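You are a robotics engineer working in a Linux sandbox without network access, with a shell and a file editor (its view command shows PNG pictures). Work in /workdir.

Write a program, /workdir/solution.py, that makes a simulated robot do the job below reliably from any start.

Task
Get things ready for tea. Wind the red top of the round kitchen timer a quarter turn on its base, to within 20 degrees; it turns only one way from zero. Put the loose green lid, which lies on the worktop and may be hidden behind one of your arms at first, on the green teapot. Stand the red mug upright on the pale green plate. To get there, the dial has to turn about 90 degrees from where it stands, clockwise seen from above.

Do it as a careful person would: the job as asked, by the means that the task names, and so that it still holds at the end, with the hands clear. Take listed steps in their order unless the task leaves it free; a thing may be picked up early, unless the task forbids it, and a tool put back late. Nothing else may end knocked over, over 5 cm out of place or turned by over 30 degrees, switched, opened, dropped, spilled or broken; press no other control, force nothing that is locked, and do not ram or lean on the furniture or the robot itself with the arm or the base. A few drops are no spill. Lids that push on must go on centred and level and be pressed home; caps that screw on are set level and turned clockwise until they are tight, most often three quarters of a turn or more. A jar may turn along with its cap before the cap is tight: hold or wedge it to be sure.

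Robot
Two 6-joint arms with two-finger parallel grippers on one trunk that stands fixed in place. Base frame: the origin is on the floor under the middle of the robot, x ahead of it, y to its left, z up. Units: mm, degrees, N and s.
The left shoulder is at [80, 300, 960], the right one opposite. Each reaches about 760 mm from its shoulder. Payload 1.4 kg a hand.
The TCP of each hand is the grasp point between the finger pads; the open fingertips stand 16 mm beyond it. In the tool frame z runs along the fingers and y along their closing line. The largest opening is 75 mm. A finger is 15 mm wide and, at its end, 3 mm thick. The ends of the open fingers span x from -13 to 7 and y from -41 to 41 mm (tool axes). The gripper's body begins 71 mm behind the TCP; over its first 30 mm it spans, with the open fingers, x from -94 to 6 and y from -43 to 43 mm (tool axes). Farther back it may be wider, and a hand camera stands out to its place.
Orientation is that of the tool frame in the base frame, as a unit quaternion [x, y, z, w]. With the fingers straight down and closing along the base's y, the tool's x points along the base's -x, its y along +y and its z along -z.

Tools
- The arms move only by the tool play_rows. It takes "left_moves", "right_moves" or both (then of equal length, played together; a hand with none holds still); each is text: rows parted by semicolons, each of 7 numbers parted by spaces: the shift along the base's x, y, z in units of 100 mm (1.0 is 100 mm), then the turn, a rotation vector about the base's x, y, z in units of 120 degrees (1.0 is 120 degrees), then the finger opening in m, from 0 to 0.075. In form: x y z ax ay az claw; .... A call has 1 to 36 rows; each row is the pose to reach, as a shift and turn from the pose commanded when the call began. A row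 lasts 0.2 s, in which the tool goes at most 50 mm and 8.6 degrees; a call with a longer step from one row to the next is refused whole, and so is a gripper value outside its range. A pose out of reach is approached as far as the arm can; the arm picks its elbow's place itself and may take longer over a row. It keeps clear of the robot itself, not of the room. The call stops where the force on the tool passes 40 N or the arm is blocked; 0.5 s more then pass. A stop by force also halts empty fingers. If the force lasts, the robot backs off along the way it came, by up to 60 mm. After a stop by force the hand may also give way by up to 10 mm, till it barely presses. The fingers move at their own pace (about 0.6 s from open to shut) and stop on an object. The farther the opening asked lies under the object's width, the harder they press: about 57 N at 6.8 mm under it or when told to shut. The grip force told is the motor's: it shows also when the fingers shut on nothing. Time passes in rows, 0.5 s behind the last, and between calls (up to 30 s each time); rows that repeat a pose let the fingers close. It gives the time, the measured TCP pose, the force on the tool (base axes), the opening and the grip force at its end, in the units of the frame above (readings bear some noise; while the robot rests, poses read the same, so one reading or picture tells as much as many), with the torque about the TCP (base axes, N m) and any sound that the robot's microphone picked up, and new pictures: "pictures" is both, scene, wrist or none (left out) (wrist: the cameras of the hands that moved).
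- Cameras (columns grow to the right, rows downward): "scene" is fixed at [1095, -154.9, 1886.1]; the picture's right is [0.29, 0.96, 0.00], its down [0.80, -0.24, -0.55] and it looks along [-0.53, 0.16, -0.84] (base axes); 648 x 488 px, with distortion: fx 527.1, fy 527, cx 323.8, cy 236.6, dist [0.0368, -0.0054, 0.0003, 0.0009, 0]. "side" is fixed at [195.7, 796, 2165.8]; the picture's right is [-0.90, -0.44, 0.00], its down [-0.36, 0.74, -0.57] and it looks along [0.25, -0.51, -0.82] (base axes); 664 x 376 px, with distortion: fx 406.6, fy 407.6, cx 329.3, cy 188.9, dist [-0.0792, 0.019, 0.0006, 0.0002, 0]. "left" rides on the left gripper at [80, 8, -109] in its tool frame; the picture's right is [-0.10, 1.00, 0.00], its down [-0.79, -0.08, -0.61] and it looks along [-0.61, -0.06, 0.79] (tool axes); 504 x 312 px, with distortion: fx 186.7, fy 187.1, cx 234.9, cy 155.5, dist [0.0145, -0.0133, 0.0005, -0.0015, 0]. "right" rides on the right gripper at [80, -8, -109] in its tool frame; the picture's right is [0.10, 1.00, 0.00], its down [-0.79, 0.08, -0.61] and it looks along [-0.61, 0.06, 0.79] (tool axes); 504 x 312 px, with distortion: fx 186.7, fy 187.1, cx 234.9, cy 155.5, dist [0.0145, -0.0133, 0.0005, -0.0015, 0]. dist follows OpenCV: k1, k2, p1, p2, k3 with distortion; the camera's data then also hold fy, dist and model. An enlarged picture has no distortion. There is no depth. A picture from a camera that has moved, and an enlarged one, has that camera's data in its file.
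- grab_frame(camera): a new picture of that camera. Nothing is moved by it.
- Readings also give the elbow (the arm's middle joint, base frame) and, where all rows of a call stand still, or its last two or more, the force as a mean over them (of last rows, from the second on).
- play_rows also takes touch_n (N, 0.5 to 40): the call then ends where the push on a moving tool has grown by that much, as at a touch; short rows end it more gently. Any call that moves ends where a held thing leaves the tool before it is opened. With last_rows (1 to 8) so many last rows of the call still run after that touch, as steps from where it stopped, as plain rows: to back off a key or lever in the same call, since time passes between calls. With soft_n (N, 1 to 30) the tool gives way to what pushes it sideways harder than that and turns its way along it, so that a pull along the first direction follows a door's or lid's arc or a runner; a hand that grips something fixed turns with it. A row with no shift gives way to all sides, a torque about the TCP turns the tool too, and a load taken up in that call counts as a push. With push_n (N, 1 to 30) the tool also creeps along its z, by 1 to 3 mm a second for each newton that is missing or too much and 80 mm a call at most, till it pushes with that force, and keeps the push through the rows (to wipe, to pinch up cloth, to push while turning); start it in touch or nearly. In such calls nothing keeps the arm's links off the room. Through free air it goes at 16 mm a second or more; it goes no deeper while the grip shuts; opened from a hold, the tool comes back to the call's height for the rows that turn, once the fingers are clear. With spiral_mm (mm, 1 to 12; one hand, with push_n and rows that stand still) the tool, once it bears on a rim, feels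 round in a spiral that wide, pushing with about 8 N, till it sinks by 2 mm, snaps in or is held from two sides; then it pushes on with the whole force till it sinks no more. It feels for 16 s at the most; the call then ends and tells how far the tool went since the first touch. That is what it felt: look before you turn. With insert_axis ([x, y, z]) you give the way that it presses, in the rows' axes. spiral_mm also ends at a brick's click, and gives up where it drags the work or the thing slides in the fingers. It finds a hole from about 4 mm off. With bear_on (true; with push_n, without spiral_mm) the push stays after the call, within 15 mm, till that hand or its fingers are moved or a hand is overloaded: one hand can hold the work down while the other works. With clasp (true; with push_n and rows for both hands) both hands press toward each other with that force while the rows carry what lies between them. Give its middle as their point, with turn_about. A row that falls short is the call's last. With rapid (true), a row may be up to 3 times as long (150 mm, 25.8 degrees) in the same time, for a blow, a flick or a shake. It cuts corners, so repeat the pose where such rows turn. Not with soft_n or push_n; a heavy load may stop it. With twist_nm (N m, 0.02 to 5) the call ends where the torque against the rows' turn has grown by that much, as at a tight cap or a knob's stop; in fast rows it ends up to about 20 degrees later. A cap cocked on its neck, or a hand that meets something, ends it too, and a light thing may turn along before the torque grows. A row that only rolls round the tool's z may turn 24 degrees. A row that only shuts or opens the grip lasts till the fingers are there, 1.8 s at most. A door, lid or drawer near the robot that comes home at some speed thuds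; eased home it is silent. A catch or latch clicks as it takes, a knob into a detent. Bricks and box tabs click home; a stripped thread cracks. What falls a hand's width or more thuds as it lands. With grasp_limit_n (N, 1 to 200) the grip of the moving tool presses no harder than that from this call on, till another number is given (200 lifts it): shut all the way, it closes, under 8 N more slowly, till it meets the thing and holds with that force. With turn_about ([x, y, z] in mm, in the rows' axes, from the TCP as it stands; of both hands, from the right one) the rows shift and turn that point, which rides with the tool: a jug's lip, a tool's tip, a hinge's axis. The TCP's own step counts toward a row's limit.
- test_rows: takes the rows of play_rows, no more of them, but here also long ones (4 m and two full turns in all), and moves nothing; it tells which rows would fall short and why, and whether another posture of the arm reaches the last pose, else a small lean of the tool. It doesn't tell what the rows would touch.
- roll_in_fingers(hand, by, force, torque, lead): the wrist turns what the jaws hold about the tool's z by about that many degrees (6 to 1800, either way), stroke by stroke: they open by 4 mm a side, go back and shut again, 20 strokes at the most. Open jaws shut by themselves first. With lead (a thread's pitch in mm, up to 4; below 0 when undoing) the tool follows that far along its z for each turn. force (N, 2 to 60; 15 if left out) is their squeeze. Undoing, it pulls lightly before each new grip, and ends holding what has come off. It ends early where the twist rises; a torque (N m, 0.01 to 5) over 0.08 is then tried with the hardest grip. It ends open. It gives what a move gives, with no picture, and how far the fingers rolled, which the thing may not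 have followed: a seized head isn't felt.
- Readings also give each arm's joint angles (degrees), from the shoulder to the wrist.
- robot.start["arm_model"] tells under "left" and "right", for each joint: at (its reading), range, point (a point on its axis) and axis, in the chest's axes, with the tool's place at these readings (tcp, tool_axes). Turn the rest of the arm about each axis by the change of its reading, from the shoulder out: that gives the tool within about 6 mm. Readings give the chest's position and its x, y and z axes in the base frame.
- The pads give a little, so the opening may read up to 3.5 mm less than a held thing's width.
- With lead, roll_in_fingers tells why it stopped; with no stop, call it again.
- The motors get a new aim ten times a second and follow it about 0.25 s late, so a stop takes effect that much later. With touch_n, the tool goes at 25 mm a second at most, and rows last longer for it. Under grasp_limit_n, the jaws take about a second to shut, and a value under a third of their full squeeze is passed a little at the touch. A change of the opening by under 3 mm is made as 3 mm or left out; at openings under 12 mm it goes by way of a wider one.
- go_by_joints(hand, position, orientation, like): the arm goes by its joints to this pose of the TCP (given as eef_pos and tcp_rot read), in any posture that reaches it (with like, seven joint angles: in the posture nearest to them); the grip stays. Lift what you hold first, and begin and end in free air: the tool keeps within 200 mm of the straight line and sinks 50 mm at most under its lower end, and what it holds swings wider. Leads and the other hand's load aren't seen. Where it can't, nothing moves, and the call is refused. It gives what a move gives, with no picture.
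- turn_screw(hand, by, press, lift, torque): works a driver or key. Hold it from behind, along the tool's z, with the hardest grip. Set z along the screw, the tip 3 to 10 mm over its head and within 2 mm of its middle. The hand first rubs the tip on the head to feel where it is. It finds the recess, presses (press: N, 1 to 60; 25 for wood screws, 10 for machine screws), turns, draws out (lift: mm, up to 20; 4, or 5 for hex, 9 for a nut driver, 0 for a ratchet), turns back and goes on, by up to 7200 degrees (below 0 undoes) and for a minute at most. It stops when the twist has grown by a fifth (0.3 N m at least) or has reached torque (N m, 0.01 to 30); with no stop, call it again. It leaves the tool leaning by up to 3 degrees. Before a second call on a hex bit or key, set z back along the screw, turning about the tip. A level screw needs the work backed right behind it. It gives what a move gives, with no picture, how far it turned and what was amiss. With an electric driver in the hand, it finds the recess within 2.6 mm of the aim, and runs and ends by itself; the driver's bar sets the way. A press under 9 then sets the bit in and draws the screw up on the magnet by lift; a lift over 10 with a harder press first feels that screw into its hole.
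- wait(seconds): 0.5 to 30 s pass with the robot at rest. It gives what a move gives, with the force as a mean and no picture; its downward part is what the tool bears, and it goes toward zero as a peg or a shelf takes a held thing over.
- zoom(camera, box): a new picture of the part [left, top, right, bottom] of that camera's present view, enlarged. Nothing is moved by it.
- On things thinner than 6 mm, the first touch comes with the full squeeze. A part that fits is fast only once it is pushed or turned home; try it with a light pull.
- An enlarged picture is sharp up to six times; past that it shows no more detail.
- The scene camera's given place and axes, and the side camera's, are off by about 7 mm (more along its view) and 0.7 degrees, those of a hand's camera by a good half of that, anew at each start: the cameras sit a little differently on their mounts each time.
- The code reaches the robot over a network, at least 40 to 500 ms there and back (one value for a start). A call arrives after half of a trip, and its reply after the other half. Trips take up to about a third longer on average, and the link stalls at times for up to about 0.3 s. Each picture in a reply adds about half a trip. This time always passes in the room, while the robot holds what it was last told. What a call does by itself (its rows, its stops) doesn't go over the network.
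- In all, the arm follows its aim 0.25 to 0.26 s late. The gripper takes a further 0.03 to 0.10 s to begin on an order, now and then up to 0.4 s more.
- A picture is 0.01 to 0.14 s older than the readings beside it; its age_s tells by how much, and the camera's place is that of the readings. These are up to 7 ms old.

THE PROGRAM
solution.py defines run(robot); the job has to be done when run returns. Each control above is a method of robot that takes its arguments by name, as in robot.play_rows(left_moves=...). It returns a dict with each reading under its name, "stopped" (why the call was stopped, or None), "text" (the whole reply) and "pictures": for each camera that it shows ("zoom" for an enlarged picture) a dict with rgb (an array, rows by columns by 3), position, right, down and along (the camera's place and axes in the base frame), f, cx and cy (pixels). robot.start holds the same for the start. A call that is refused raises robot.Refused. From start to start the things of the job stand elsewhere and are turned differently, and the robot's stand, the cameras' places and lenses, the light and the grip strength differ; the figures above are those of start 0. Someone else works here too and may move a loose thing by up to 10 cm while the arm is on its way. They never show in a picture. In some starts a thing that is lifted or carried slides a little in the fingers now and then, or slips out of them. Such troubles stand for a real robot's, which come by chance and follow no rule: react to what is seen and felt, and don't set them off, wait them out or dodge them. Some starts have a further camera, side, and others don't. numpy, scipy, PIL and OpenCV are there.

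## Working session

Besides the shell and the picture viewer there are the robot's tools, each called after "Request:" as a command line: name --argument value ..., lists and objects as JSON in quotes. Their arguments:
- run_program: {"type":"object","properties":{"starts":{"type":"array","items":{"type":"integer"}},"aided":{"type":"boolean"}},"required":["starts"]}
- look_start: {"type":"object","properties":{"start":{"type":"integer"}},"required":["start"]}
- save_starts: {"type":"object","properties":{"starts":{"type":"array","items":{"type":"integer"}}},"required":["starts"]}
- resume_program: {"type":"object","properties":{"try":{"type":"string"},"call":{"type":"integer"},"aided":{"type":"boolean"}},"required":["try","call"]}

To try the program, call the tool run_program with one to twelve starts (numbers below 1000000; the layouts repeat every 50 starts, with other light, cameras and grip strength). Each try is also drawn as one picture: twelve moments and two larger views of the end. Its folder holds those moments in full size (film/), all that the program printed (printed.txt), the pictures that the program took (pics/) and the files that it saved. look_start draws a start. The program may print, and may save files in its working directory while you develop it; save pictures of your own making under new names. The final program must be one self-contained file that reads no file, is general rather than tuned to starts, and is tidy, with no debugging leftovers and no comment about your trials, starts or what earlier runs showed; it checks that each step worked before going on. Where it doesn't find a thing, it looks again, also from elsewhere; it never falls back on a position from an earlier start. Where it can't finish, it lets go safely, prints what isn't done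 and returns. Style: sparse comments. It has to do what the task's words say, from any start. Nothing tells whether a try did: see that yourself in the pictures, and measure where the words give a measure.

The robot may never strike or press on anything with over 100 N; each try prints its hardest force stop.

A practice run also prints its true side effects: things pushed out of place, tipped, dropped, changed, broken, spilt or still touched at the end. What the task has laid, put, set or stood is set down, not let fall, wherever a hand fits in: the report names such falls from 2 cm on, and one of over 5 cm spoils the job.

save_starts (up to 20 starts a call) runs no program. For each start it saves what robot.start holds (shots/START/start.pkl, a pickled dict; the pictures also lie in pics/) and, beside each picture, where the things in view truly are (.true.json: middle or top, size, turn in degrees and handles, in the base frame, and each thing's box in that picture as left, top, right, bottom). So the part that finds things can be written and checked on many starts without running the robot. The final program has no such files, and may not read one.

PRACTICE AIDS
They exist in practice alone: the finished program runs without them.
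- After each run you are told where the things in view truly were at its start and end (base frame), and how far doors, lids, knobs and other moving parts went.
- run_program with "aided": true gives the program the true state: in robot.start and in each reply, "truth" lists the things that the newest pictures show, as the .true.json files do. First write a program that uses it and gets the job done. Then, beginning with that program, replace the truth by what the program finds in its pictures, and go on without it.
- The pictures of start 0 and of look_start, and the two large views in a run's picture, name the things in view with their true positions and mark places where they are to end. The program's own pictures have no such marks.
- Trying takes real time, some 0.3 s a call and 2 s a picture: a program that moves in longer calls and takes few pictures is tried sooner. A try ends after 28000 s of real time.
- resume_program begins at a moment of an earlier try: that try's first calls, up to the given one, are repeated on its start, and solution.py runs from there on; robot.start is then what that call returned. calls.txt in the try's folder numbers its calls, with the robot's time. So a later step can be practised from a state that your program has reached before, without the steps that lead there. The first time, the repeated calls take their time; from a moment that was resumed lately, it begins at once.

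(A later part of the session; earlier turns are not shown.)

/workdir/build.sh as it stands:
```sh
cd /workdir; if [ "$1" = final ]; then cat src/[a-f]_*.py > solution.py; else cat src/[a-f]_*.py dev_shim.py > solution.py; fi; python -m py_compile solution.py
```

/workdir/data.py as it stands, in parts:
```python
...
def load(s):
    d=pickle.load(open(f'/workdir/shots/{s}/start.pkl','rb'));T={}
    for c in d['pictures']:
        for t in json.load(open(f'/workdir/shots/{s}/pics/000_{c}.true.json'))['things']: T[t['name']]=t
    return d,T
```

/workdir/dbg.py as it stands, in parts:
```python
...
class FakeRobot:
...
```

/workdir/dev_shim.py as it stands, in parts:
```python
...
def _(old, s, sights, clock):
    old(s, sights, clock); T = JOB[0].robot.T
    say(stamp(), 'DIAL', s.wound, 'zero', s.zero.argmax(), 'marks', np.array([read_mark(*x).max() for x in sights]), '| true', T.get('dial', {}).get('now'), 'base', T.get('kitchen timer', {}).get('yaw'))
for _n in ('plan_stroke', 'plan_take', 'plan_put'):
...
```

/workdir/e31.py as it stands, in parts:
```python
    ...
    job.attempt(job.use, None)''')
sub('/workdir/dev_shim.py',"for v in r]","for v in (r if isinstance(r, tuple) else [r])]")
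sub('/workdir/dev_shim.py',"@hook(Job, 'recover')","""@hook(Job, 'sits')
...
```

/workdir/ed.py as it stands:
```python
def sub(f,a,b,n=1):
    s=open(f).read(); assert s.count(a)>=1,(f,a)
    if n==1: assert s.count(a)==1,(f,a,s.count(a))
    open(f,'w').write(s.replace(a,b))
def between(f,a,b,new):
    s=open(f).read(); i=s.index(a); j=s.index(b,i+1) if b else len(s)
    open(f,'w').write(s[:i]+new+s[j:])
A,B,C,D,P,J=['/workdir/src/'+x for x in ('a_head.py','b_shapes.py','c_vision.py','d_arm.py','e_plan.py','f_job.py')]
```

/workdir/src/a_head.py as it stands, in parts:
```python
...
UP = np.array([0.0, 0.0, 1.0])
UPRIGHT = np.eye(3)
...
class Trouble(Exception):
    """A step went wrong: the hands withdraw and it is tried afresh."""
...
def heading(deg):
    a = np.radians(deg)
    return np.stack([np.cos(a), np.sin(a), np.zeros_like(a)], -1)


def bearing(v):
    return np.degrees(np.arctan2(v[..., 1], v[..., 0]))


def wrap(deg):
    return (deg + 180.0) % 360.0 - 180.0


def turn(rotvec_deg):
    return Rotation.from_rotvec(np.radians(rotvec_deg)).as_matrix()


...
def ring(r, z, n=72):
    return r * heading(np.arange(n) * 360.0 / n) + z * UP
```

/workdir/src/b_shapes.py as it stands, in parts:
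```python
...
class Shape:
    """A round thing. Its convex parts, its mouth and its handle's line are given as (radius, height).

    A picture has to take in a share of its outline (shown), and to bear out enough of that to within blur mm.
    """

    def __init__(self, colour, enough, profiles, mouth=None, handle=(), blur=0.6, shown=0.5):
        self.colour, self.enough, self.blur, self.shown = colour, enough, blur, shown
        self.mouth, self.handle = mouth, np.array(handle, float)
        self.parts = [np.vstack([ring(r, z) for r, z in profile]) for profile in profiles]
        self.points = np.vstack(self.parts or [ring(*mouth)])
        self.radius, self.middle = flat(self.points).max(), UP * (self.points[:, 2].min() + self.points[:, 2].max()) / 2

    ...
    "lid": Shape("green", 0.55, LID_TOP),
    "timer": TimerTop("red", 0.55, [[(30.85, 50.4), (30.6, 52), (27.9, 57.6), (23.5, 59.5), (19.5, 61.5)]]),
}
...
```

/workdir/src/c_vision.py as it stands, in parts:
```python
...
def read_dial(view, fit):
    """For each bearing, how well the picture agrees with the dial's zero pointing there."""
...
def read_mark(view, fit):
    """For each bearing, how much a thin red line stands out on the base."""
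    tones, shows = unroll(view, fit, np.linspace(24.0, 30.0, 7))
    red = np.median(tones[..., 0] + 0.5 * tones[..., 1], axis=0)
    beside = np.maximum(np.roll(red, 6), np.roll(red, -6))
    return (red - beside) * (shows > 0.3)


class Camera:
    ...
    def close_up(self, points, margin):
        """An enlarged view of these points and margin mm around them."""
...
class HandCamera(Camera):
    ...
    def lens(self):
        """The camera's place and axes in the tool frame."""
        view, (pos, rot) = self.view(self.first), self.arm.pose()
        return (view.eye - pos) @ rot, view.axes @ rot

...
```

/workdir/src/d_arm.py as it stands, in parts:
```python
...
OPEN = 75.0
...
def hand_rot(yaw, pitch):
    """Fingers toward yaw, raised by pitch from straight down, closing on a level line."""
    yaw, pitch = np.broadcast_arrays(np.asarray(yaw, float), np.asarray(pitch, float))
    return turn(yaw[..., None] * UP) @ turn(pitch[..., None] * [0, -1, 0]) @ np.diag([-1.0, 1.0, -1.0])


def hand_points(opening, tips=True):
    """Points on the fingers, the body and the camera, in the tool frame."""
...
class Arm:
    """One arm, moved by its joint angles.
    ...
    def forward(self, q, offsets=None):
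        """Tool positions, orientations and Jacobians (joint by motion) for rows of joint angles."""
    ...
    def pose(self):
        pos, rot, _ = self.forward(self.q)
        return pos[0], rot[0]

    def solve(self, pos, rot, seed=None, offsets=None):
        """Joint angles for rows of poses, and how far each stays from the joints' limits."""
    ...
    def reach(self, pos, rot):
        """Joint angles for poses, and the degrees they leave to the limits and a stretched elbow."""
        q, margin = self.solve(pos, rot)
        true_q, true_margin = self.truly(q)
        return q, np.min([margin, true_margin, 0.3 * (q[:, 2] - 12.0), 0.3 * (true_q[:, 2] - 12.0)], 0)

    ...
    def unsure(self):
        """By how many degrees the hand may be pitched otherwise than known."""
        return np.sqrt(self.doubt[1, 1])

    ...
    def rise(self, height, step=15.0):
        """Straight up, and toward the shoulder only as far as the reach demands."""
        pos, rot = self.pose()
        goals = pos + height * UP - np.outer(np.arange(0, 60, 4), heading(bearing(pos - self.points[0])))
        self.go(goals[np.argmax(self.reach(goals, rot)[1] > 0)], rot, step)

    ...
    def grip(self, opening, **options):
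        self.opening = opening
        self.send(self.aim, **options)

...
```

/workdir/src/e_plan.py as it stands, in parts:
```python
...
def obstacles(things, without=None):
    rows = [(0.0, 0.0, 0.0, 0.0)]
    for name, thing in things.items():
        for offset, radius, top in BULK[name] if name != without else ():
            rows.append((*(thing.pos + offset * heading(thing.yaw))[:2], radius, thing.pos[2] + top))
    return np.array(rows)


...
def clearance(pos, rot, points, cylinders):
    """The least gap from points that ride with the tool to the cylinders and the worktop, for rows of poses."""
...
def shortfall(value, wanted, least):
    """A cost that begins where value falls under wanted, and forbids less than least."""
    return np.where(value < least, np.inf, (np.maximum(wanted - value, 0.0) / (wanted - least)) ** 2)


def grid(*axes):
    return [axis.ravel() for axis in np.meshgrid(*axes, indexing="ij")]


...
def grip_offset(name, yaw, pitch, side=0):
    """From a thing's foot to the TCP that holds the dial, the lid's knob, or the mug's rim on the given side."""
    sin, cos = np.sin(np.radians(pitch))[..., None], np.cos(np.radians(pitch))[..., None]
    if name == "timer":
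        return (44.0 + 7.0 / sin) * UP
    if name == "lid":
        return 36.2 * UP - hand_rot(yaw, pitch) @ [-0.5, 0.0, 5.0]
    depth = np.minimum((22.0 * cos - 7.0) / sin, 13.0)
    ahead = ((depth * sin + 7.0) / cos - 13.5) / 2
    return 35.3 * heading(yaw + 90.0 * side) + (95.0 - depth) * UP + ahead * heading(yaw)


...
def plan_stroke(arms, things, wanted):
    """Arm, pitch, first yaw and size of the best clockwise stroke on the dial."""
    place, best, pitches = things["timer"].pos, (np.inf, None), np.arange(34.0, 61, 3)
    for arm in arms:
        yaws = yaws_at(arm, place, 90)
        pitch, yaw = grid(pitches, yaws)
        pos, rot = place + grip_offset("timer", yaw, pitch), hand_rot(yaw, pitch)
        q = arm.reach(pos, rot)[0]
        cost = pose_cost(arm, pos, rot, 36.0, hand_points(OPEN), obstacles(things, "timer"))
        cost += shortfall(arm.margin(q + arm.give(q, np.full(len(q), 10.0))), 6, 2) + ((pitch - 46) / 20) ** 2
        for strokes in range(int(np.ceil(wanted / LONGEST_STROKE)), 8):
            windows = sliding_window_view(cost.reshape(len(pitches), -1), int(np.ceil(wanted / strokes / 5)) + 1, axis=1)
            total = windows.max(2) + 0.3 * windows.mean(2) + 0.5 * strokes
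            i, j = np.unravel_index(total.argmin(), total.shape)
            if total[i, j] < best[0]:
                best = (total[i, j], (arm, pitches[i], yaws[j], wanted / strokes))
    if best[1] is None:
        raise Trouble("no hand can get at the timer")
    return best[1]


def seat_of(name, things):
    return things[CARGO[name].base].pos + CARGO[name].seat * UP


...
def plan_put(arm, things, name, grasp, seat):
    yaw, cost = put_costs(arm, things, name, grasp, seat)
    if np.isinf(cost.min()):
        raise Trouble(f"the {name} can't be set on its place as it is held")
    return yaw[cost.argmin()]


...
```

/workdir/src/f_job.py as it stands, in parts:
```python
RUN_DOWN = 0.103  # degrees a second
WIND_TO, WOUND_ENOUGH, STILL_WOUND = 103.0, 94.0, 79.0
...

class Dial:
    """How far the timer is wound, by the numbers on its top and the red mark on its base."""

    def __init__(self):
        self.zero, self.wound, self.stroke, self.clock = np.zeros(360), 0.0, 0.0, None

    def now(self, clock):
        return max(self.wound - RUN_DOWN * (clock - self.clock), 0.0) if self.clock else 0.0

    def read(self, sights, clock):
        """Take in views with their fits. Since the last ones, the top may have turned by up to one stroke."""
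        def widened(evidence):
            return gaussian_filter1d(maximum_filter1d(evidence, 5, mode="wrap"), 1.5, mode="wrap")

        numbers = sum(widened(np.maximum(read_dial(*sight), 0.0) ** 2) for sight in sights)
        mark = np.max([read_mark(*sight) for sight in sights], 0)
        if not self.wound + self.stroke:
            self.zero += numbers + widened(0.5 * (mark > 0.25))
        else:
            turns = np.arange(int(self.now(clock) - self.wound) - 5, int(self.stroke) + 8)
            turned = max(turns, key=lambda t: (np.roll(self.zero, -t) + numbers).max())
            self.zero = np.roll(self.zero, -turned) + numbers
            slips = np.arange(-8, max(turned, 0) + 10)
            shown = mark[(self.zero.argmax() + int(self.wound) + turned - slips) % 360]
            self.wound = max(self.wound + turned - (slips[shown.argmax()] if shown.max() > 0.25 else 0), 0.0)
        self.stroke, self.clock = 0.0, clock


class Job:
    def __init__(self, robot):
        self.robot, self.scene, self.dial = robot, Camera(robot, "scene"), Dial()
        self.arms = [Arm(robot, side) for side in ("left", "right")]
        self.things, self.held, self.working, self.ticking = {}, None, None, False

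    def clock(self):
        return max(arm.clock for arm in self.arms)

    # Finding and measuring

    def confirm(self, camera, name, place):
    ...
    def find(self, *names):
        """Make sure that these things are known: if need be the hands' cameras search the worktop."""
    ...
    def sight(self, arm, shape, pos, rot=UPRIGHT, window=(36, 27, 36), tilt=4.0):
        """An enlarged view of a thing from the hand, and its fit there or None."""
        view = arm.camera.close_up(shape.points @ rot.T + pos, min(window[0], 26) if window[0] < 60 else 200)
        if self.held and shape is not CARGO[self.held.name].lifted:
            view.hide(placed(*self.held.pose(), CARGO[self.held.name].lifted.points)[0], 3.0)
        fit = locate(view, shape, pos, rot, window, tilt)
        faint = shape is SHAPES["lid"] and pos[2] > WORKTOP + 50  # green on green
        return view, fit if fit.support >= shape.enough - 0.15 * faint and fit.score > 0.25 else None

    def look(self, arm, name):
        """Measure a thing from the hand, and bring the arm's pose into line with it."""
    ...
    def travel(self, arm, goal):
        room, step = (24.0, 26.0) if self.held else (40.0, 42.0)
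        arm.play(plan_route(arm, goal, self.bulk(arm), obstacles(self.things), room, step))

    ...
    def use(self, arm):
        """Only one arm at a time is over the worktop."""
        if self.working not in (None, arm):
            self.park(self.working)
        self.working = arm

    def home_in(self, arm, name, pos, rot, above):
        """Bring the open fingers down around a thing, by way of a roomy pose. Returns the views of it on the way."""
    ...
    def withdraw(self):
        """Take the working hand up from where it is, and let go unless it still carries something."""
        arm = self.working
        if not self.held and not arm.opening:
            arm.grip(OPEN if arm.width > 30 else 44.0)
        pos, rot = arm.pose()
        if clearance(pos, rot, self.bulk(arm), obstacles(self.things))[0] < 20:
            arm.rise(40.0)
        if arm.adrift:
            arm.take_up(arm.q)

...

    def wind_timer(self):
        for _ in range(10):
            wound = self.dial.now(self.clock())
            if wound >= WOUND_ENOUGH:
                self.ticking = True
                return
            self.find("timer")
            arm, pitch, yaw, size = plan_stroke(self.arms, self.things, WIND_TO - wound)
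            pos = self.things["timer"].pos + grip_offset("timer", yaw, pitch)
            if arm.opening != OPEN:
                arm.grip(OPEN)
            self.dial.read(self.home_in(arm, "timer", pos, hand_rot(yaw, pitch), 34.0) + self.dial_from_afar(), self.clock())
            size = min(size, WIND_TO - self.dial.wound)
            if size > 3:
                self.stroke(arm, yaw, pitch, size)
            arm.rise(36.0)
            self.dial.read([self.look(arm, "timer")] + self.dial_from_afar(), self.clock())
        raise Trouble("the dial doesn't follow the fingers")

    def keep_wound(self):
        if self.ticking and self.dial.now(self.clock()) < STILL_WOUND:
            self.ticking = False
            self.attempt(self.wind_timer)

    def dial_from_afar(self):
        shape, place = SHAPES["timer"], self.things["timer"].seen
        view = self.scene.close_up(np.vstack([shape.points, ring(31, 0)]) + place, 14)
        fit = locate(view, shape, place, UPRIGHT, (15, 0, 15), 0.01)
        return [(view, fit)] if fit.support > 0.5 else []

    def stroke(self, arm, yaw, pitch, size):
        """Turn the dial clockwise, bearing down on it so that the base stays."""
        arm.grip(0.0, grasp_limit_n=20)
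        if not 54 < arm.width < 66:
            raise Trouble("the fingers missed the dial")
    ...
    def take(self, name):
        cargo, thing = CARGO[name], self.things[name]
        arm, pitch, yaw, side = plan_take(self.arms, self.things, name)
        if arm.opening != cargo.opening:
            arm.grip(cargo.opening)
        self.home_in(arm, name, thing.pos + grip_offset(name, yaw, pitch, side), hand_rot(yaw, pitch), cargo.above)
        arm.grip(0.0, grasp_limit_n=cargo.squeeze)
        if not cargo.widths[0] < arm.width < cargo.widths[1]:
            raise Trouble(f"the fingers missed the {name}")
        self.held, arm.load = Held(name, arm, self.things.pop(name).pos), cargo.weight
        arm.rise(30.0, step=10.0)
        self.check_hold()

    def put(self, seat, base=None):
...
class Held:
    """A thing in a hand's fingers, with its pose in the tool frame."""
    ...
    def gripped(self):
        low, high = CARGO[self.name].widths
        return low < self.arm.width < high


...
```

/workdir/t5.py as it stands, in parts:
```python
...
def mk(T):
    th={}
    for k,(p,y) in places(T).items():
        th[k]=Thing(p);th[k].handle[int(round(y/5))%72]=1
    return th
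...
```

View /workdir/m0.png

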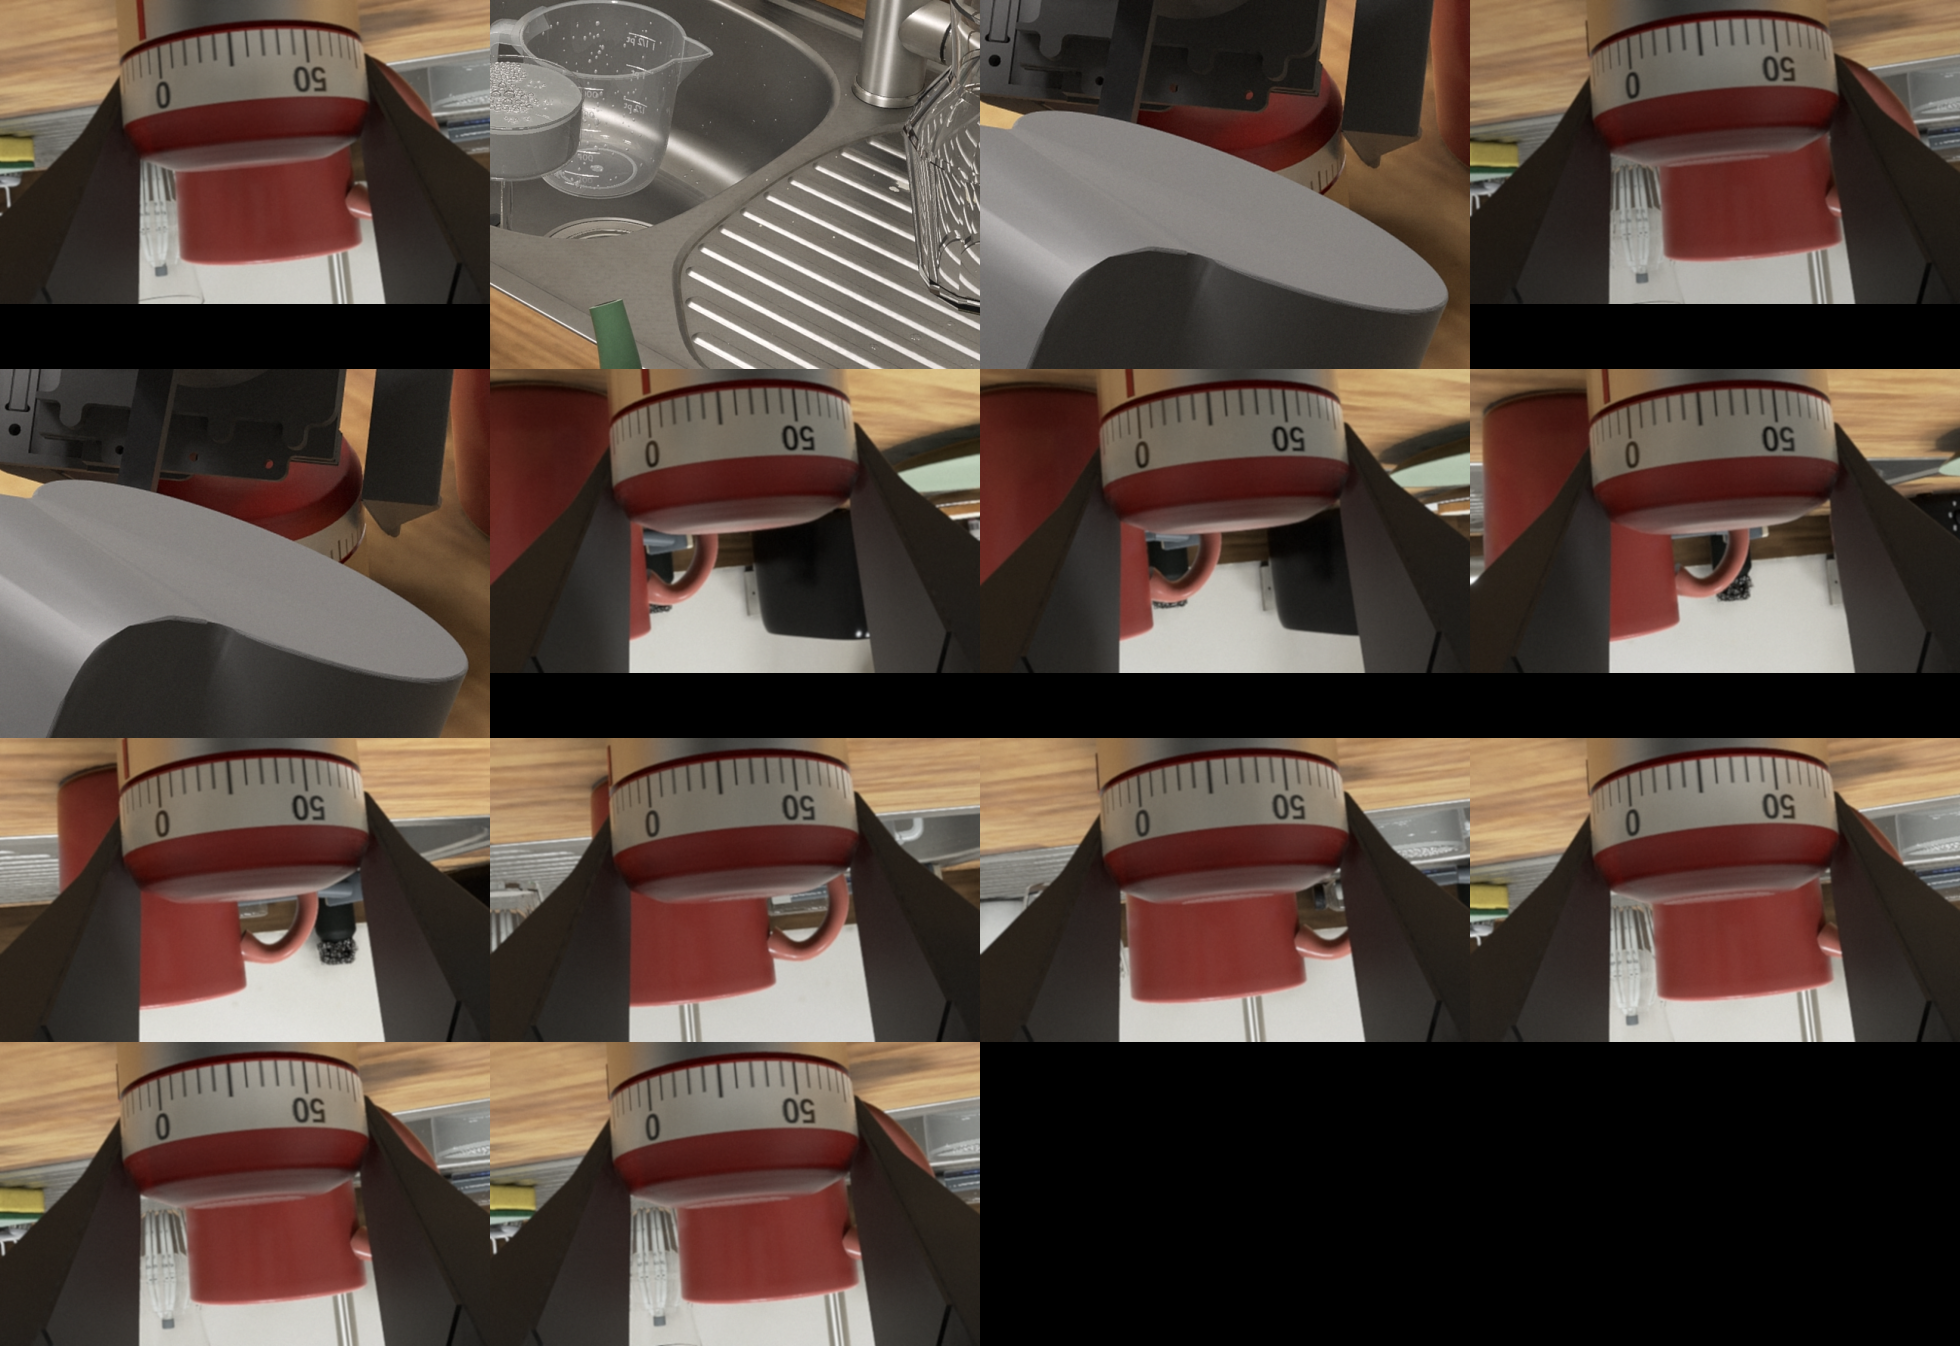

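```bash
cd /workdir && cat > e32.py <<'EOF'
from ed import *
sub(P,'''    sin, cos = np.sin(np.radians(pitch))[..., None], np.cos(np.radians(pitch))[..., None]
    if name == "timer":
        return (44.0 + 7.0 / sin) * UP
    if name == "lid":
        return 36.2 * UP - hand_rot(yaw, pitch) @ [-0.5, 0.0, 5.0]
''','''    if name == "timer":  # the fingertips must stay clear of the base
        return 42.5 * UP + 3.0 * heading(yaw) - hand_rot(yaw, pitch) @ [7.0, 0.0, 15.0]
    if name == "lid":
        return 36.2 * UP - hand_rot(yaw, pitch) @ [-0.5, 0.0, 5.0]
    sin, cos = np.sin(np.radians(pitch))[..., None], np.cos(np.radians(pitch))[..., None]
''')
sub(P,'np.arange(34.0, 61, 3)','np.arange(34.0, 65, 3)')
sub(P,'def seat_of(','''def plan_peek(arms, things, side):
    """Arm and joint angles of a pose that shows the timer's base from about this bearing, or None."""
    off, swing, far, dip = grid(np.arange(-50.0, 51, 10), np.arange(-32.0, 33, 16), [150.0, 200, 250], [20.0, 30, 40])
    place, rays = things["timer"].pos + 27 * UP, far[:, None] * (heading(side + off) + np.outer(np.tan(np.radians(dip)), UP))
    free = np.min([clearance(place + share * rays, UPRIGHT, np.zeros((1, 3)), obstacles(things, "timer"))
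                   for share in np.linspace(0.1, 0.9, 9)], 0)
    rot, best = hand_rot(side + off + 180 + swing, 55 - dip), (np.inf, None)
    for arm in arms:
        pos = place + rays - rot @ arm.camera.lens()[0]
        q, margin = arm.reach(pos, rot)
        cost = shortfall(clearance(pos, rot, hand_points(arm.opening), obstacles(things)), 55, 35) + shortfall(free, 15, 3)
        cost += shortfall(margin, 14, 2 + 2 * arm.unsure()) + (off / 30) ** 2 + (swing / 40) ** 2 + (far / 300) ** 2
        if cost.min() < best[0]:
            best = (cost.min(), (arm, q[cost.argmin()]))
    return best[1]


def seat_of(''')
sub(B,'''        self.radius, self.middle =''','''        self.framed = np.vstack([self.points, ring(*foot)]) if foot else self.points
        self.radius, self.middle =''')
sub(B,'blur=0.6, shown=0.5):','foot=None, blur=0.6, shown=0.5):')
sub(B,'(19.5, 61.5)]]),','(19.5, 61.5)]], foot=(31, 22)),')
sub(B,'Its convex parts, its mouth and its handle\'s line are given','Its convex parts, mouth, handle and any foot to be kept in view are given')
sub(J,'close_up(shape.points @ rot.T + pos,','close_up(shape.framed @ rot.T + pos,')
sub(J,'close_up(np.vstack([shape.points, ring(31, 0)]) + place, 14)','close_up(shape.framed + place, 24)')
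between(J,'class Dial:','class Job','''class Dial:
    """How far the timer is wound, by the numbers on its top and the red mark on its base."""

    def __init__(self):
        self.zero = np.zeros(360)  # for each bearing, what speaks for the top's zero pointing there
        self.wound, self.clock = 0, None
        self.stroke = 0.0  # made since the last reading
        self.unchecked = 0  # turned since the mark was last seen, so the base may have gone along

    def now(self, clock):
        return max(self.wound - RUN_DOWN * (clock - self.clock), 0.0) if self.clock else 0.0

    def mark(self):
        return self.zero.argmax() + self.wound

    def read(self, sights, clock):
        """Take in views with their fits."""
        def widened(evidence):
            return gaussian_filter1d(maximum_filter1d(evidence, 5, mode="wrap"), 1.5, mode="wrap")

        if not sights:
            return
        numbers = sum(widened(np.maximum(read_dial(*sight), 0.0) ** 2) for sight in sights)
        mark = np.max([read_mark(*sight) for sight in sights], 0)
        if not self.wound + self.stroke:
            self.zero += numbers + widened(0.5 * (mark > 0.25))
        else:
            turns = range(int(self.now(clock) - self.wound) - 5, int(self.stroke) + 8)
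            turned = max(turns, key=lambda t: (np.roll(self.zero, -t) + numbers).max())
            self.zero = np.roll(self.zero, -turned) + numbers
            self.wound, self.unchecked = self.wound + turned, self.unchecked + int(self.stroke)
            slips = np.arange(-8, self.unchecked + 10)
            shown = mark[(self.mark() - slips) % 360]
            if shown.max() > 0.25:
                self.wound, self.unchecked = max(self.wound - slips[shown.argmax()], 0), 0
        self.stroke, self.clock = 0.0, clock


''')
between(J,'    def wind_timer','    def keep_wound','''    def wind_timer(self):
        for _ in range(12):
            self.find("timer")
            if self.dial.now(self.clock()) >= WOUND_ENOUGH - 4 * self.dial.unchecked / WIND_TO:
                self.find_mark()
            wound = self.dial.now(self.clock())
            if wound >= WOUND_ENOUGH:
                self.ticking = True
                return
            arm, pitch, yaw, size = plan_stroke(self.arms, self.things, WIND_TO - wound)
            pos = self.things["timer"].pos + grip_offset("timer", yaw, pitch)
            if arm.opening != OPEN:
                arm.grip(OPEN)
            self.dial.read(self.home_in(arm, "timer", pos, hand_rot(yaw, pitch), 32.0) + self.dial_from_afar(), self.clock())
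            size = min(size, WIND_TO - self.dial.wound)
            if size > 3:
                self.stroke(arm, yaw, pitch, size)
            arm.rise(34.0)
            self.dial.read([self.look(arm, "timer")] + self.dial_from_afar(), self.clock())
        raise Trouble("the dial doesn't follow the fingers")

    def find_mark(self):
        """If the mark on the base has been out of sight, look for it from afar and from other sides."""
        if self.dial.unchecked:
            self.use(None)
            self.dial.read(self.dial_from_afar(), self.clock())
        for slip in (10, 70):
            peek = self.dial.unchecked and plan_peek(self.arms, self.things, self.dial.mark() - slip)
            if peek:
                self.use(peek[0])
                self.travel(*peek)
                self.dial.read([self.look(peek[0], "timer")], self.clock())

''')
sub(J,'''            if self.dial.now(self.clock()) >= WOUND_ENOUGH - 4 * self.dial.unchecked / WIND_TO:
                self.find_mark()
            wound = self.dial.now(self.clock())
            if wound >= WOUND_ENOUGH:
                self.ticking = True
                return
''','''            if self.dial.now(self.clock()) >= WOUND_ENOUGH:
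                self.find_mark()
                self.ticking = self.dial.wound >= WOUND_ENOUGH - 5
                if self.ticking:
                    return
            wound = self.dial.now(self.clock())
''')
sub(J,'''        pos, rot = arm.pose()
        path, margin = arm.solve(pos, turn(np.outer(share, -size * UP)) @ rot, arm.q)
''','''        (pos, rot), offset, turns = arm.pose(), grip_offset("timer", yaw, pitch), turn(np.outer(share, -size * UP))
        path, margin = arm.solve(pos - offset + turns @ offset, turns @ rot, arm.q)
''')
sub('/workdir/dev_shim.py',"'marks', np.array","'unchecked', s.unchecked, 'marks', np.array")
EOF
python e32.py && sh build.sh && cat > t32.py <<'EOF'
from t5 import *
for s in (0,4,8,16,19,27):
    d,T=load(s);arms=[Arm(FakeRobot(d),h) for h in ('left','right')];th=mk(T);t=time.time();out=[]
    for side in range(0,360,20):
        p=plan_peek(arms,th,side)
        if p is None: out.append('%3d ----'%side);continue
        a,q=p;(pos,),(rot,),_=a.forward(q);e=pos+rot@a.camera.lens()[0]
        out.append('%3d %s%+3.0f'%(side,a.side[0],wrap(bearing(e-th['timer'].pos)-side)))
    print(s,th['timer'].pos[:2],' | '.join(out),'%.1f'%(time.time()-t))
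EOF
python t32.py; python t5.py | cut -c1-34 | paste - - - -; sed -n '/^105 /,/^142 /p' runs/022_start8/trace.txt | cut -c1-170
```

```text
0 [573.  76.]   0 ---- |  20 ---- |  40 ---- |  60 l+50 |  80 l+30 | 100 l+10 | 120 l -0 | 140 l -0 | 160 l -0 | 180 l +0 | 200 l +0 | 220 r +0 | 240 r-10 | 260 r-30 | 280 r-50 | 300 ---- | 320 ---- | 340 ---- 3.3
4 [665.  88.]   0 ---- |  20 ---- |  40 ---- |  60 ---- |  80 ---- | 100 l+50 | 120 l+30 | 140 l+30 | 160 l+20 | 180 l +0 | 200 l-20 | 220 l-40 | 240 l-50 | 260 ---- | 280 ---- | 300 ---- | 320 ---- | 340 ---- 3.4
8 [645.  38.]   0 ---- |  20 ---- |  40 ---- |  60 ---- |  80 l+50 | 100 l+40 | 120 l+20 | 140 l+10 | 160 l +0 | 180 l-10 | 200 r+10 | 220 r +0 | 240 r-20 | 260 r-40 | 280 r-50 | 300 ---- | 320 ---- | 340 ---- 3.2
16 [439. -40.]   0 ---- |  20 ---- |  40 ---- |  60 l+40 |  80 l+20 | 100 l +0 | 120 l+10 | 140 l +0 | 160 l +0 | 180 l +0 | 200 l-10 | 220 r-10 | 240 r-20 | 260 r-40 | 280 ---- | 300 ---- | 320 ---- | 340 ---- 3.2
19 [495.  25.]   0 ---- |  20 ---- |  40 ---- |  60 l+50 |  80 l+30 | 100 l+10 | 120 l +0 | 140 l +0 | 160 l +0 | 180 l +0 | 200 l +0 | 220 r +0 | 240 r +0 | 260 r-10 | 280 r-30 | 300 r-40 | 320 ---- | 340 ---- 3.3
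27 [560. 136.]   0 ---- |  20 ---- |  40 ---- |  60 l+50 |  80 l+30 | 100 l+10 | 120 l +0 | 140 l +0 | 160 l -0 | 180 l +0 | 200 l +0 | 220 r -0 | 240 r-10 | 260 r-20 | 280 r-40 | 300 r-50 | 320 ---- | 340 ---- 3.3
105 180.0   see lid wrist off [-0.8  0.2 -0.8] tilt [ 0.7 -0.4] sup 0.43 score 0.48 
105 180.0   see lid wrist off [-3.8  0.5 -5. ] tilt [0.9 5.9] sup 0.45 score 0.46 
105 180.0   see lid wrist off [-0.2 -3.4 -5.1] tilt [-6.  -0.4] sup 0.44 score 0.48 
105 180.0   see lid wrist off [ 2.5 -0.  -4.7] tilt [ 0.6 -6.7] sup 0.44 score 0.50 
105 180.0   see lid wrist off [-0.9  4.1 -4.7] tilt [ 7.6 -0.5] sup 0.47 score 0.47 
105 180.0 SITS lid True | true [-1.  -0.9  0.5] 0
105 180.0 plan_take ['left', 42.0, -9.4, 1.0]
106 184.4   grip 44.0 -> 44.1 0.1
108 197.8   play r 16 by [-359.7 -146.9   37.6] err [1.1 0.  3.9] q [ -0. -40. 114.  51.  90.  -2.] F [0.9 0.  3.3]  
      TRUTH moved mug [580.0, 211.0, 947.0] [594.0, 152.0, 947.0] -170.0 0
109 200.7   play l 10 by [238.  -43.7 -72.6] err [-0.1  2.   1.4] q [ 3. 15. 80. 40. 83. -6.] F [ 1.5 -0.6  2.3]  
      TRUTH moved mug [594.0, 152.0, 947.0] [599.0, 131.0, 947.0] -170.0 0
      TRUTH moved mug [599.0, 131.0, 947.0] [602.0, 120.0, 947.0] -169.0 0
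111 200.7   see pot far off [-3.6  0.7 -2.8] tilt [-0.  0.] sup 0.20 score 0.39 
111 200.7 confirm scene pot [ 653.6 -189.   900. ] None | true [ 675.  -150.1  899.5] yaw -2.0 tilt 0
112 200.7   see pot far off [-9.8 -4.5  8.5] tilt [0. 0.] sup 0.14 score 0.30 
112 200.7 confirm scene pot [ 745.3 -189.   900. ] None | true [ 675.  -150.1  899.5] yaw -2.0 tilt 0
113 200.7   see mug wrist off [-32.5 -23.3  22.3] tilt [ 4.2 -0.7] sup 0.26 score 0.29 
114 200.7   see mug wrist off [ 16.6 -87.9  -2.5] tilt [-1.2 -0.1] sup 0.78 score 0.70 WIDE
116 204.1   see mug wrist off [ 1.5  0.7 -0.1] tilt [-0.3  0.4] sup 0.80 score 0.76 
116 204.1 RECOVER Outdated the mug keeps moving
116 204.1 plan_take ['left', 42.0, -2.5, 1.0]
117 207.1   play l 5 by [ 13.4 -97.   -1.2] err [-0.5  0.9  1.2] q [17. 22. 70. 43. 96.  9.] F [-5.3  2.5 -2.7]  
119 207.1   see mug far off [-2.7  2.1 -0.8] tilt [ 0. -0.] sup 0.48 score 0.64 
119 207.1 confirm scene mug [627.1 120.  900. ] None | true [620.7 123.6 899.5] yaw -169.0 tilt 0
120 207.1   see timer far off [ 1.9  3.4 -1.6] tilt [-0.  0.] sup 0.20 score 0.45 
120 207.1 confirm scene timer [594.  157.4 900. ] None | true [645.  40. 900.] yaw -36.0 tilt 0
121 207.1   see timer far off [-8.2  4.4 -0.9] tilt [-0.  0.] sup 0.10 score 0.40 
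121 207.1 confirm scene timer [624.  142.4 900. ] None | true [645.  40. 900.] yaw -36.0 tilt 0
122 207.1   see mug wrist off [-0.5 -1.7 -2.2] tilt [ 0.1 -0. ] sup 0.77 score 0.73 
123 214.0   play l 5 by [ 75.1  -5.9 -23.2] err [-0.5 -0.7 -0.3] q [15. 43. 43. 50. 96.  8.] F [-5.5  0.8 -2.2]  
124 214.0   see mug wrist off [1.4 1.8 0.7] tilt [0.1 0.1] sup 0.74 score 0.76 
125 218.2   play l 2 by [2.3 2.4 1. ] err [ 0.1 -0.5 -2.2] q [15. 44. 41. 51. 95.  7.] F [ 4.4 -1.6  1.5] W 
126 221.2   play l 2 by [-0.1  0.5  2.2] err [-0.1 -0.7 -2.8] q [15. 45. 40. 52. 95.  7.] F [ 9.3 -2.2  3.2] W 
127 224.3   play l 2 by [0.1 0.7 2.8] err [-0.5 -0.5  2.3] q [15. 44. 40. 51. 95.  7.] F [0.4 0.2 0.3] W 
128 224.3   see mug wrist off [ 0.1 -1.7  0.5] tilt [ 0.1 -0.1] sup 0.75 score 0.75 
128 224.3 RECOVER Outdated the mug keeps moving
129 228.0   play l 5 by [-23.3   5.8  40. ] err [ 0.2 -0.5 -1.9] q [15. 40. 37. 58. 95.  7.] F [ 7.7 -1.   3. ]  
130 235.5   play l 5 by [-51.4  -3.2 -19.9] err [-0.1  0.5 -2.7] q [17. 23. 69. 44. 96.  9.] F [ 3.1 -0.9  1.4]  
132 235.5   see mug far off [-2.8  2.2 -0.7] tilt [0. 0.] sup 0.47 score 0.64 
132 235.5 confirm scene mug [627.1 120.  900. ] None | true [620.7 123.6 899.5] yaw -169.0 tilt 0
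133 235.5   see timer far off [ 2.1  5.9 -0.1] tilt [0. 0.] sup 0.24 score 0.49 
133 235.5 confirm scene timer [594.  157.4 900. ] None | true [645.  40. 900.] yaw -36.0 tilt 0
134 235.5   see timer far off [-7.2  4.6 -2.1] tilt [0. 0.] sup 0.15 score 0.42 
134 235.5 confirm scene timer [624.  142.4 900. ] None | true [645.  40. 900.] yaw -36.0 tilt 0
135 235.5   see mug wrist off [-1.  -0.1 -0.7] tilt [-0.  -0.2] sup 0.77 score 0.74 
136 242.6   play l 5 by [ 73.8  -3.9 -18. ] err [ 0.7 -1.3 -0. ] q [15. 45. 39. 52. 95.  8.] F [-8.7  2.5 -5.2]  
137 242.6   see mug wrist off [1.  1.7 0.4] tilt [0.  0.1] sup 0.73 score 0.75 
138 249.9   play l 6 by [  0.6   2.9 -41.6] err [-0.5  0.1  0.7] q [15. 41. 56. 39. 95.  7.] F [-2.   0.4 -1.1] W 
139 249.9   see mug wrist off [ 0.5 -2.3 -0.4] tilt [-0.1  0.2] sup 0.62 score 0.74 
      TRUTH moved mug [602.0, 120.0, 947.0] [601.0, 122.0, 948.0] -170.0 2
140 252.2   grip 0.0 -> 7.3 42.1
141 254.7   play l 5 by [-0.  0. 30.] err [ 0.4  0.8 -0.1] q [15. 42. 46. 47. 95.  7.] F [-7.3  2.3 -6.9]  3.0
142 254.7   see mug wrist off [ 1.1 -0.6  0.3] tilt [-0.6 -1. ] sup 0.74 score 0.72 Traceback (most recent call last):
  File "/workdir/t5.py", line 19, in <module>
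    a,pitch,yaw,side=plan_take(arms,th,n);o=grip_offset(n,yaw,pitch,side);R=hand_rot(yaw,pitch);g=(-o@R,R[2]);y2,tip=plan_put(a,th,n,g,seat_of(n,th))
                                                                                                              ^^^^^^
TypeError: cannot unpack non-iterable numpy.float64 object
```

```bash
cd /workdir && cat > e33.py <<'EOF'
from ed import *
sub(J,'shape.enough - 0.15 * faint','shape.enough - 0.22 * faint')
sub(J,'''        if not cargo.widths[0] < arm.width < cargo.widths[1]:
            raise Trouble(f"the fingers missed the {name}")
        self.held, arm.load = Held(name, arm, self.things.pop(name).pos), cargo.weight
''','''        self.held, arm.load = Held(name, arm, self.things.pop(name).pos), cargo.weight
        if not self.held.gripped():
            raise Trouble(f"the fingers missed the {name}")
''')
sub('/workdir/t5.py','y2,tip=plan_put(a,th,n,g,seat_of(n,th))','y2,tip=plan_put(a,th,n,g,seat_of(n,th)),0.0')
EOF
python e33.py && sh build.sh && python t5.py | cut -c1-34 | paste - - - -
```

```text
 0 l  46  21  52 q3 59 41 53 76 | 	 1 r  46  42  52 q3 77 80 86 76 | 	 2 l  46  48  52 q3 48 47 58 96 | 	 3 l  46   6  52 q3 60 38 51 69 | 
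 4 l  58  16  21 q3 60 31 45 63 | 	 5 l  46  18  52 q3 34 30 46 72 | 	 6 l  46  51  52 q3 53 59 68 105 |	 7 l  58  30  17 q3 48 24 42 68 | 
 8 l  58  11  52 q3 60 32 45 62 | 	 9 l  46  23  52 q3 53 43 55 86 | 	10 l  46  32  52 q3 40 38 51 92 | 	11 l  58   3  52 q3 62 28 42 52 | 
12 l  46  26  52 q3 50 37 50 84 | 	13 l  46  20  52 q3 66 68 76 93 | 	14 l  46  38  52 q3 46 40 52 89 | 	15 r  58  45  34 q3 61 44 53 51 | 
16 l  46  -2  52 q3 77 73 80 93 | 	17 l  46  36  52 q3 55 45 57 87 | 	18 l  46   9  52 q3 64 45 56 73 | 	19 r  46  82  52 q3 50 52 62 82 | 
20 l  52  -0  52 q3 65 39 50 49 | 	21 l  49  34  34 q3 53 38 51 79 | 	22 l  46  49  52 q3 61 64 72 110 |	23 l  49  -3  52 q3 67 53 62 54 | 
24 l  52  18  34 q3 62 35 48 67 | 	25 l  46  27  52 q3 55 47 57 88 | 	26 r  58  58  52 q3 67 42 51 50 | 	27 l  46  37  52 q3 56 47 58 88 | 
28 l  46  49  52 q3 52 55 65 103 |	29 l  58  13  52 q3 60 30 44 61 | 	30 l  46  46  52 q3 47 51 61 101 |	31 l  46  37  52 q3 55 45 57 87 | 
32 l  55   6  34 q3 59 34 47 62 | 	33 l  46  20  52 q3 56 38 51 80 | 	34 l  46  40  52 q3 46 45 56 95 | 	35 l  46  56  52 q3 47 51 61 101 |
36 r  58  61  52 q3 57 41 51 59 | 	37 l  46  18  52 q3 61 40 52 70 | 	38 l  46  25  34 q3 60 38 51 74 | 	39 l  46  11  52 q3 63 43 54 72 | 
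```

Request:
run_program --starts '[27,7,15,36,16,29]' --aided true

```text
start 27: the program ran to its end; ended at 226 s after 143 calls; force stops 0; side effects: none; picture: runs/027_start27/film.png
truly, at the start (base frame, mm): dial middle [560.0, 136.0, 948.0], turned to 0.0 degrees (shut 0.0, open 355.0); teapot lid middle [714.0, -403.0, 920.0], turned -101.0 degrees; teapot middle [642.0, -161.0, 959.0], turned -107.0 degrees; mug middle [666.0, 135.0, 947.0], turned 98.0 degrees; side plate middle [647.0, 449.0, 910.0], turned -25.0 degrees; kitchen timer middle [560.0, 136.0, 917.0], turned -20.0 degrees
truly, at the end (base frame, mm): dial middle [565.0, 133.0, 948.0], turned to 80.8 degrees (shut 0.0, open 355.0); teapot lid middle [644.0, -163.0, 1029.0], turned -78.0 degrees; teapot middle [642.0, -161.0, 959.0], turned -107.0 degrees; mug middle [648.0, 462.0, 954.0], turned 140.0 degrees; side plate middle [647.0, 449.0, 910.0], turned -25.0 degrees; kitchen timer middle [565.0, 133.0, 917.0], turned -25.0 degrees
truly, parts that move: dial turns from 0 (shut) to 355 (open) degrees: 0 at the start, 0 to 95.1 on the way, 80.8 at the end; spray rocker turns from 12 (shut) to 0 (open) degrees: 0 at the start, 0 to 0 on the way, 0 at the end; spray head slides from 0 (shut) to 150 (open) mm: -0 at the start, -0 to -0 on the way, -0 at the end; toaster browning dial turns from 0 (shut) to 250 (open) degrees: 100 at the start, 100 to 100 on the way, 100 at the end; pause button slides from 3 (shut) to 0 (open) mm: -0 at the start, -0 to -0 on the way, -0 at the end
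recover things keep moving

start 7: the program ran to its end; ended at 322 s after 186 calls; force stops 0; side effects: none; picture: runs/027_start7/film.png
truly, at the start (base frame, mm): dial middle [629.0, 95.0, 948.0], turned to 0.0 degrees (shut 0.0, open 355.0); teapot lid middle [655.0, -402.0, 920.0], turned 81.0 degrees; teapot middle [617.0, -184.0, 959.0], turned -18.0 degrees; mug middle [570.0, 200.0, 947.0], turned -178.0 degrees; side plate middle [619.0, 381.0, 910.0], turned 95.0 degrees; kitchen timer middle [629.0, 95.0, 917.0], turned -84.0 degrees
truly, at the end (base frame, mm): dial middle [625.0, 104.0, 948.0], turned to 87.3 degrees (shut 0.0, open 355.0); teapot lid middle [622.0, -184.0, 1029.0], turned 102.0 degrees; teapot middle [617.0, -184.0, 959.0], turned -18.0 degrees; mug middle [601.0, 377.0, 954.0], turned -156.0 degrees; side plate middle [619.0, 381.0, 910.0], turned 95.0 degrees; kitchen timer middle [625.0, 104.0, 917.0], turned -90.0 degrees
truly, parts that move: dial turns from 0 (shut) to 355 (open) degrees: 0 at the start, 0 to 100 on the way, 87.3 at the end; spray rocker turns from 12 (shut) to 0 (open) degrees: 0 at the start, 0 to 0 on the way, 0 at the end; spray head slides from 0 (shut) to 150 (open) mm: -0 at the start, -0 to -0 on the way, -0 at the end; toaster browning dial turns from 0 (shut) to 250 (open) degrees: 100 at the start, 100 to 100 on the way, 100 at the end

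start 15: the program ran to its end; ended at 273 s after 133 calls; force stops 0; side effects: none; picture: runs/027_start15/film.png
truly, at the start (base frame, mm): dial middle [627.0, 34.0, 948.0], turned to 0.0 degrees (shut 0.0, open 355.0); teapot lid middle [665.0, -399.0, 920.0], turned -70.0 degrees; teapot middle [609.0, -173.0, 959.0], turned 59.0 degrees; mug middle [528.0, 175.0, 947.0], turned 52.0 degrees; side plate middle [579.0, 444.0, 910.0], turned 178.0 degrees; kitchen timer middle [627.0, 34.0, 917.0], turned -57.0 degrees
truly, at the end (base frame, mm): dial middle [631.0, 34.0, 948.0], turned to 85.8 degrees (shut 0.0, open 355.0); teapot lid middle [613.0, -169.0, 1029.0], turned -47.0 degrees; teapot middle [609.0, -173.0, 959.0], turned 59.0 degrees; mug middle [584.0, 461.0, 954.0], turned 76.0 degrees; side plate middle [579.0, 444.0, 910.0], turned 178.0 degrees
truly, parts that move: dial turns from 0 (shut) to 355 (open) degrees: 0 at the start, 0 to 99.2 on the way, 85.8 at the end; spray rocker turns from 12 (shut) to 0 (open) degrees: 0 at the start, 0 to 0 on the way, 0 at the end; spray head slides from 0 (shut) to 150 (open) mm: -0 at the start, -0 to -0 on the way, -0 at the end; pause button slides from 3 (shut) to 0 (open) mm: -0 at the start, -0 to -0 on the way, -0 at the end; strainer knob slides from 0 (shut) to 4 (open) mm: 0 at the start, 0 to 0 on the way, 0 at the end; toaster browning dial turns from 0 (shut) to 250 (open) degrees: 100 at the start, 100 to 100 on the way, 100 at the end
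recover the timer is hard to reach

start 36: the program ran to its end; ended at 307 s after 164 calls; force stops 0; side effects: none; picture: runs/027_start36/film.png
truly, at the start (base frame, mm): dial middle [611.0, 28.0, 948.0], turned to 0.0 degrees (shut 0.0, open 355.0); teapot lid middle [697.0, -378.0, 920.0], turned -47.0 degrees; teapot middle [656.0, -180.0, 959.0], turned 31.0 degrees; mug middle [629.0, 162.0, 947.0], turned 146.0 degrees; side plate middle [615.0, 457.0, 910.0], turned 111.0 degrees; kitchen timer middle [611.0, 28.0, 917.0], turned 18.0 degrees
truly, at the end (base frame, mm): dial middle [609.0, 29.0, 948.0], turned to 85.0 degrees (shut 0.0, open 355.0); teapot lid middle [659.0, -177.0, 1029.0], turned -37.0 degrees; teapot middle [656.0, -180.0, 959.0], turned 31.0 degrees; mug middle [599.0, 452.0, 954.0], turned -169.0 degrees; side plate middle [615.0, 457.0, 910.0], turned 111.0 degrees
truly, parts that move: dial turns from 0 (shut) to 355 (open) degrees: 0 at the start, 0 to 99.9 on the way, 85 at the end; spray rocker turns from 12 (shut) to 0 (open) degrees: 0 at the start, 0 to 0 on the way, 0 at the end; spray head slides from 0 (shut) to 150 (open) mm: -0 at the start, -0 to -0 on the way, -0 at the end; pause button slides from 3 (shut) to 0 (open) mm: -0 at the start, -0 to -0 on the way, -0 at the end; toaster browning dial turns from 0 (shut) to 250 (open) degrees: 100 at the start, 100 to 100 on the way, 100 at the end
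recover the timer isn't where it was
recover the timer keeps moving
recover the timer isn't where it was
recover the timer keeps moving
recover the timer isn't where it was

start 16: the program ran to its end; ended at 156 s after 113 calls; force stops 0; side effects: none; picture: runs/027_start16/film.png
truly, at the start (base frame, mm): dial middle [439.0, -40.0, 948.0], turned to 0.0 degrees (shut 0.0, open 355.0); teapot lid middle [480.0, -447.0, 920.0], turned -6.0 degrees; teapot middle [448.0, -243.0, 959.0], turned -70.0 degrees; mug middle [495.0, 155.0, 947.0], turned -103.0 degrees; side plate middle [461.0, 381.0, 910.0], turned -51.0 degrees; kitchen timer middle [439.0, -40.0, 917.0], turned -41.0 degrees
truly, at the end (base frame, mm): dial middle [439.0, -40.0, 948.0], turned to 89.4 degrees (shut 0.0, open 355.0); teapot lid middle [480.0, -447.0, 920.0], turned -6.0 degrees; teapot middle [468.0, -337.0, 959.0], turned -69.0 degrees; mug middle [465.0, 366.0, 954.0], turned -80.0 degrees; side plate middle [461.0, 381.0, 910.0], turned -51.0 degrees; kitchen timer middle [439.0, -40.0, 917.0], turned -44.0 degrees; sponge middle [675.0, -229.0, 914.0]
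truly, parts that move: dial turns from 0 (shut) to 355 (open) degrees: 0 at the start, 0 to 98.8 on the way, 89.4 at the end; spray rocker turns from 12 (shut) to 0 (open) degrees: 0 at the start, 0 to 0 on the way, 0 at the end; spray head slides from 0 (shut) to 150 (open) mm: -0 at the start, -0 to -0 on the way, -0 at the end; pause button slides from 3 (shut) to 0 (open) mm: -0 at the start, -0 to -0 on the way, -0 at the end; strainer knob slides from 0 (shut) to 4 (open) mm: 0 at the start, 0 to 0 on the way, 0 at the end; toaster browning dial turns from 0 (shut) to 250 (open) degrees: 100 at the start, 100 to 100 on the way, 100 at the end; toaster cancel button slides from 0 (shut) to 2 (open) mm: -0 at the start, -0 to -0 on the way, -0 at the end
recover things keep moving
recover the lid keeps moving
recover no hand can take the lid to its place
recover no hand can take the lid to its place
recover no hand can take the lid to its place
Not done: the lid is not on the teapot: no hand can take the lid to its place

start 29: the program ran to its end; ended at 181 s after 108 calls; force stops 0; side effects: none; picture: runs/027_start29/film.png
truly, at the start (base frame, mm): dial middle [654.0, 56.0, 948.0], turned to 0.0 degrees (shut 0.0, open 355.0); teapot lid middle [639.0, -385.0, 920.0], turned 134.0 degrees; teapot middle [574.0, -164.0, 959.0], turned 49.0 degrees; mug middle [567.0, 237.0, 947.0], turned 176.0 degrees; side plate middle [606.0, 434.0, 910.0], turned 51.0 degrees; kitchen timer middle [654.0, 56.0, 917.0], turned 35.0 degrees; sponge middle [825.0, -195.0, 914.0]
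truly, at the end (base frame, mm): dial middle [651.0, 58.0, 948.0], turned to 88.0 degrees (shut 0.0, open 355.0); teapot lid middle [576.0, -160.0, 1029.0], turned 157.0 degrees; teapot middle [574.0, -164.0, 959.0], turned 49.0 degrees; mug middle [592.0, 425.0, 954.0], turned -139.0 degrees; side plate middle [606.0, 434.0, 910.0], turned 51.0 degrees; kitchen timer middle [651.0, 58.0, 917.0], turned 35.0 degrees
truly, parts that move: dial turns from 0 (shut) to 355 (open) degrees: 0 at the start, 0 to 99.8 on the way, 88 at the end; spray rocker turns from 12 (shut) to 0 (open) degrees: 0 at the start, 0 to 0 on the way, 0 at the end; spray head slides from 0 (shut) to 150 (open) mm: -0 at the start, -0 to -0 on the way, -0 at the end; strainer knob slides from 0 (shut) to 4 (open) mm: 0 at the start, 0 to 0 on the way, 0 at the end; toaster browning dial turns from 0 (shut) to 250 (open) degrees: 100 at the start, 100 to 100 on the way, 100 at the end; toaster cancel button slides from 0 (shut) to 2 (open) mm: -0 at the start, -0 to -0 on the way, -0 at the end
recover the timer is hard to reach
```

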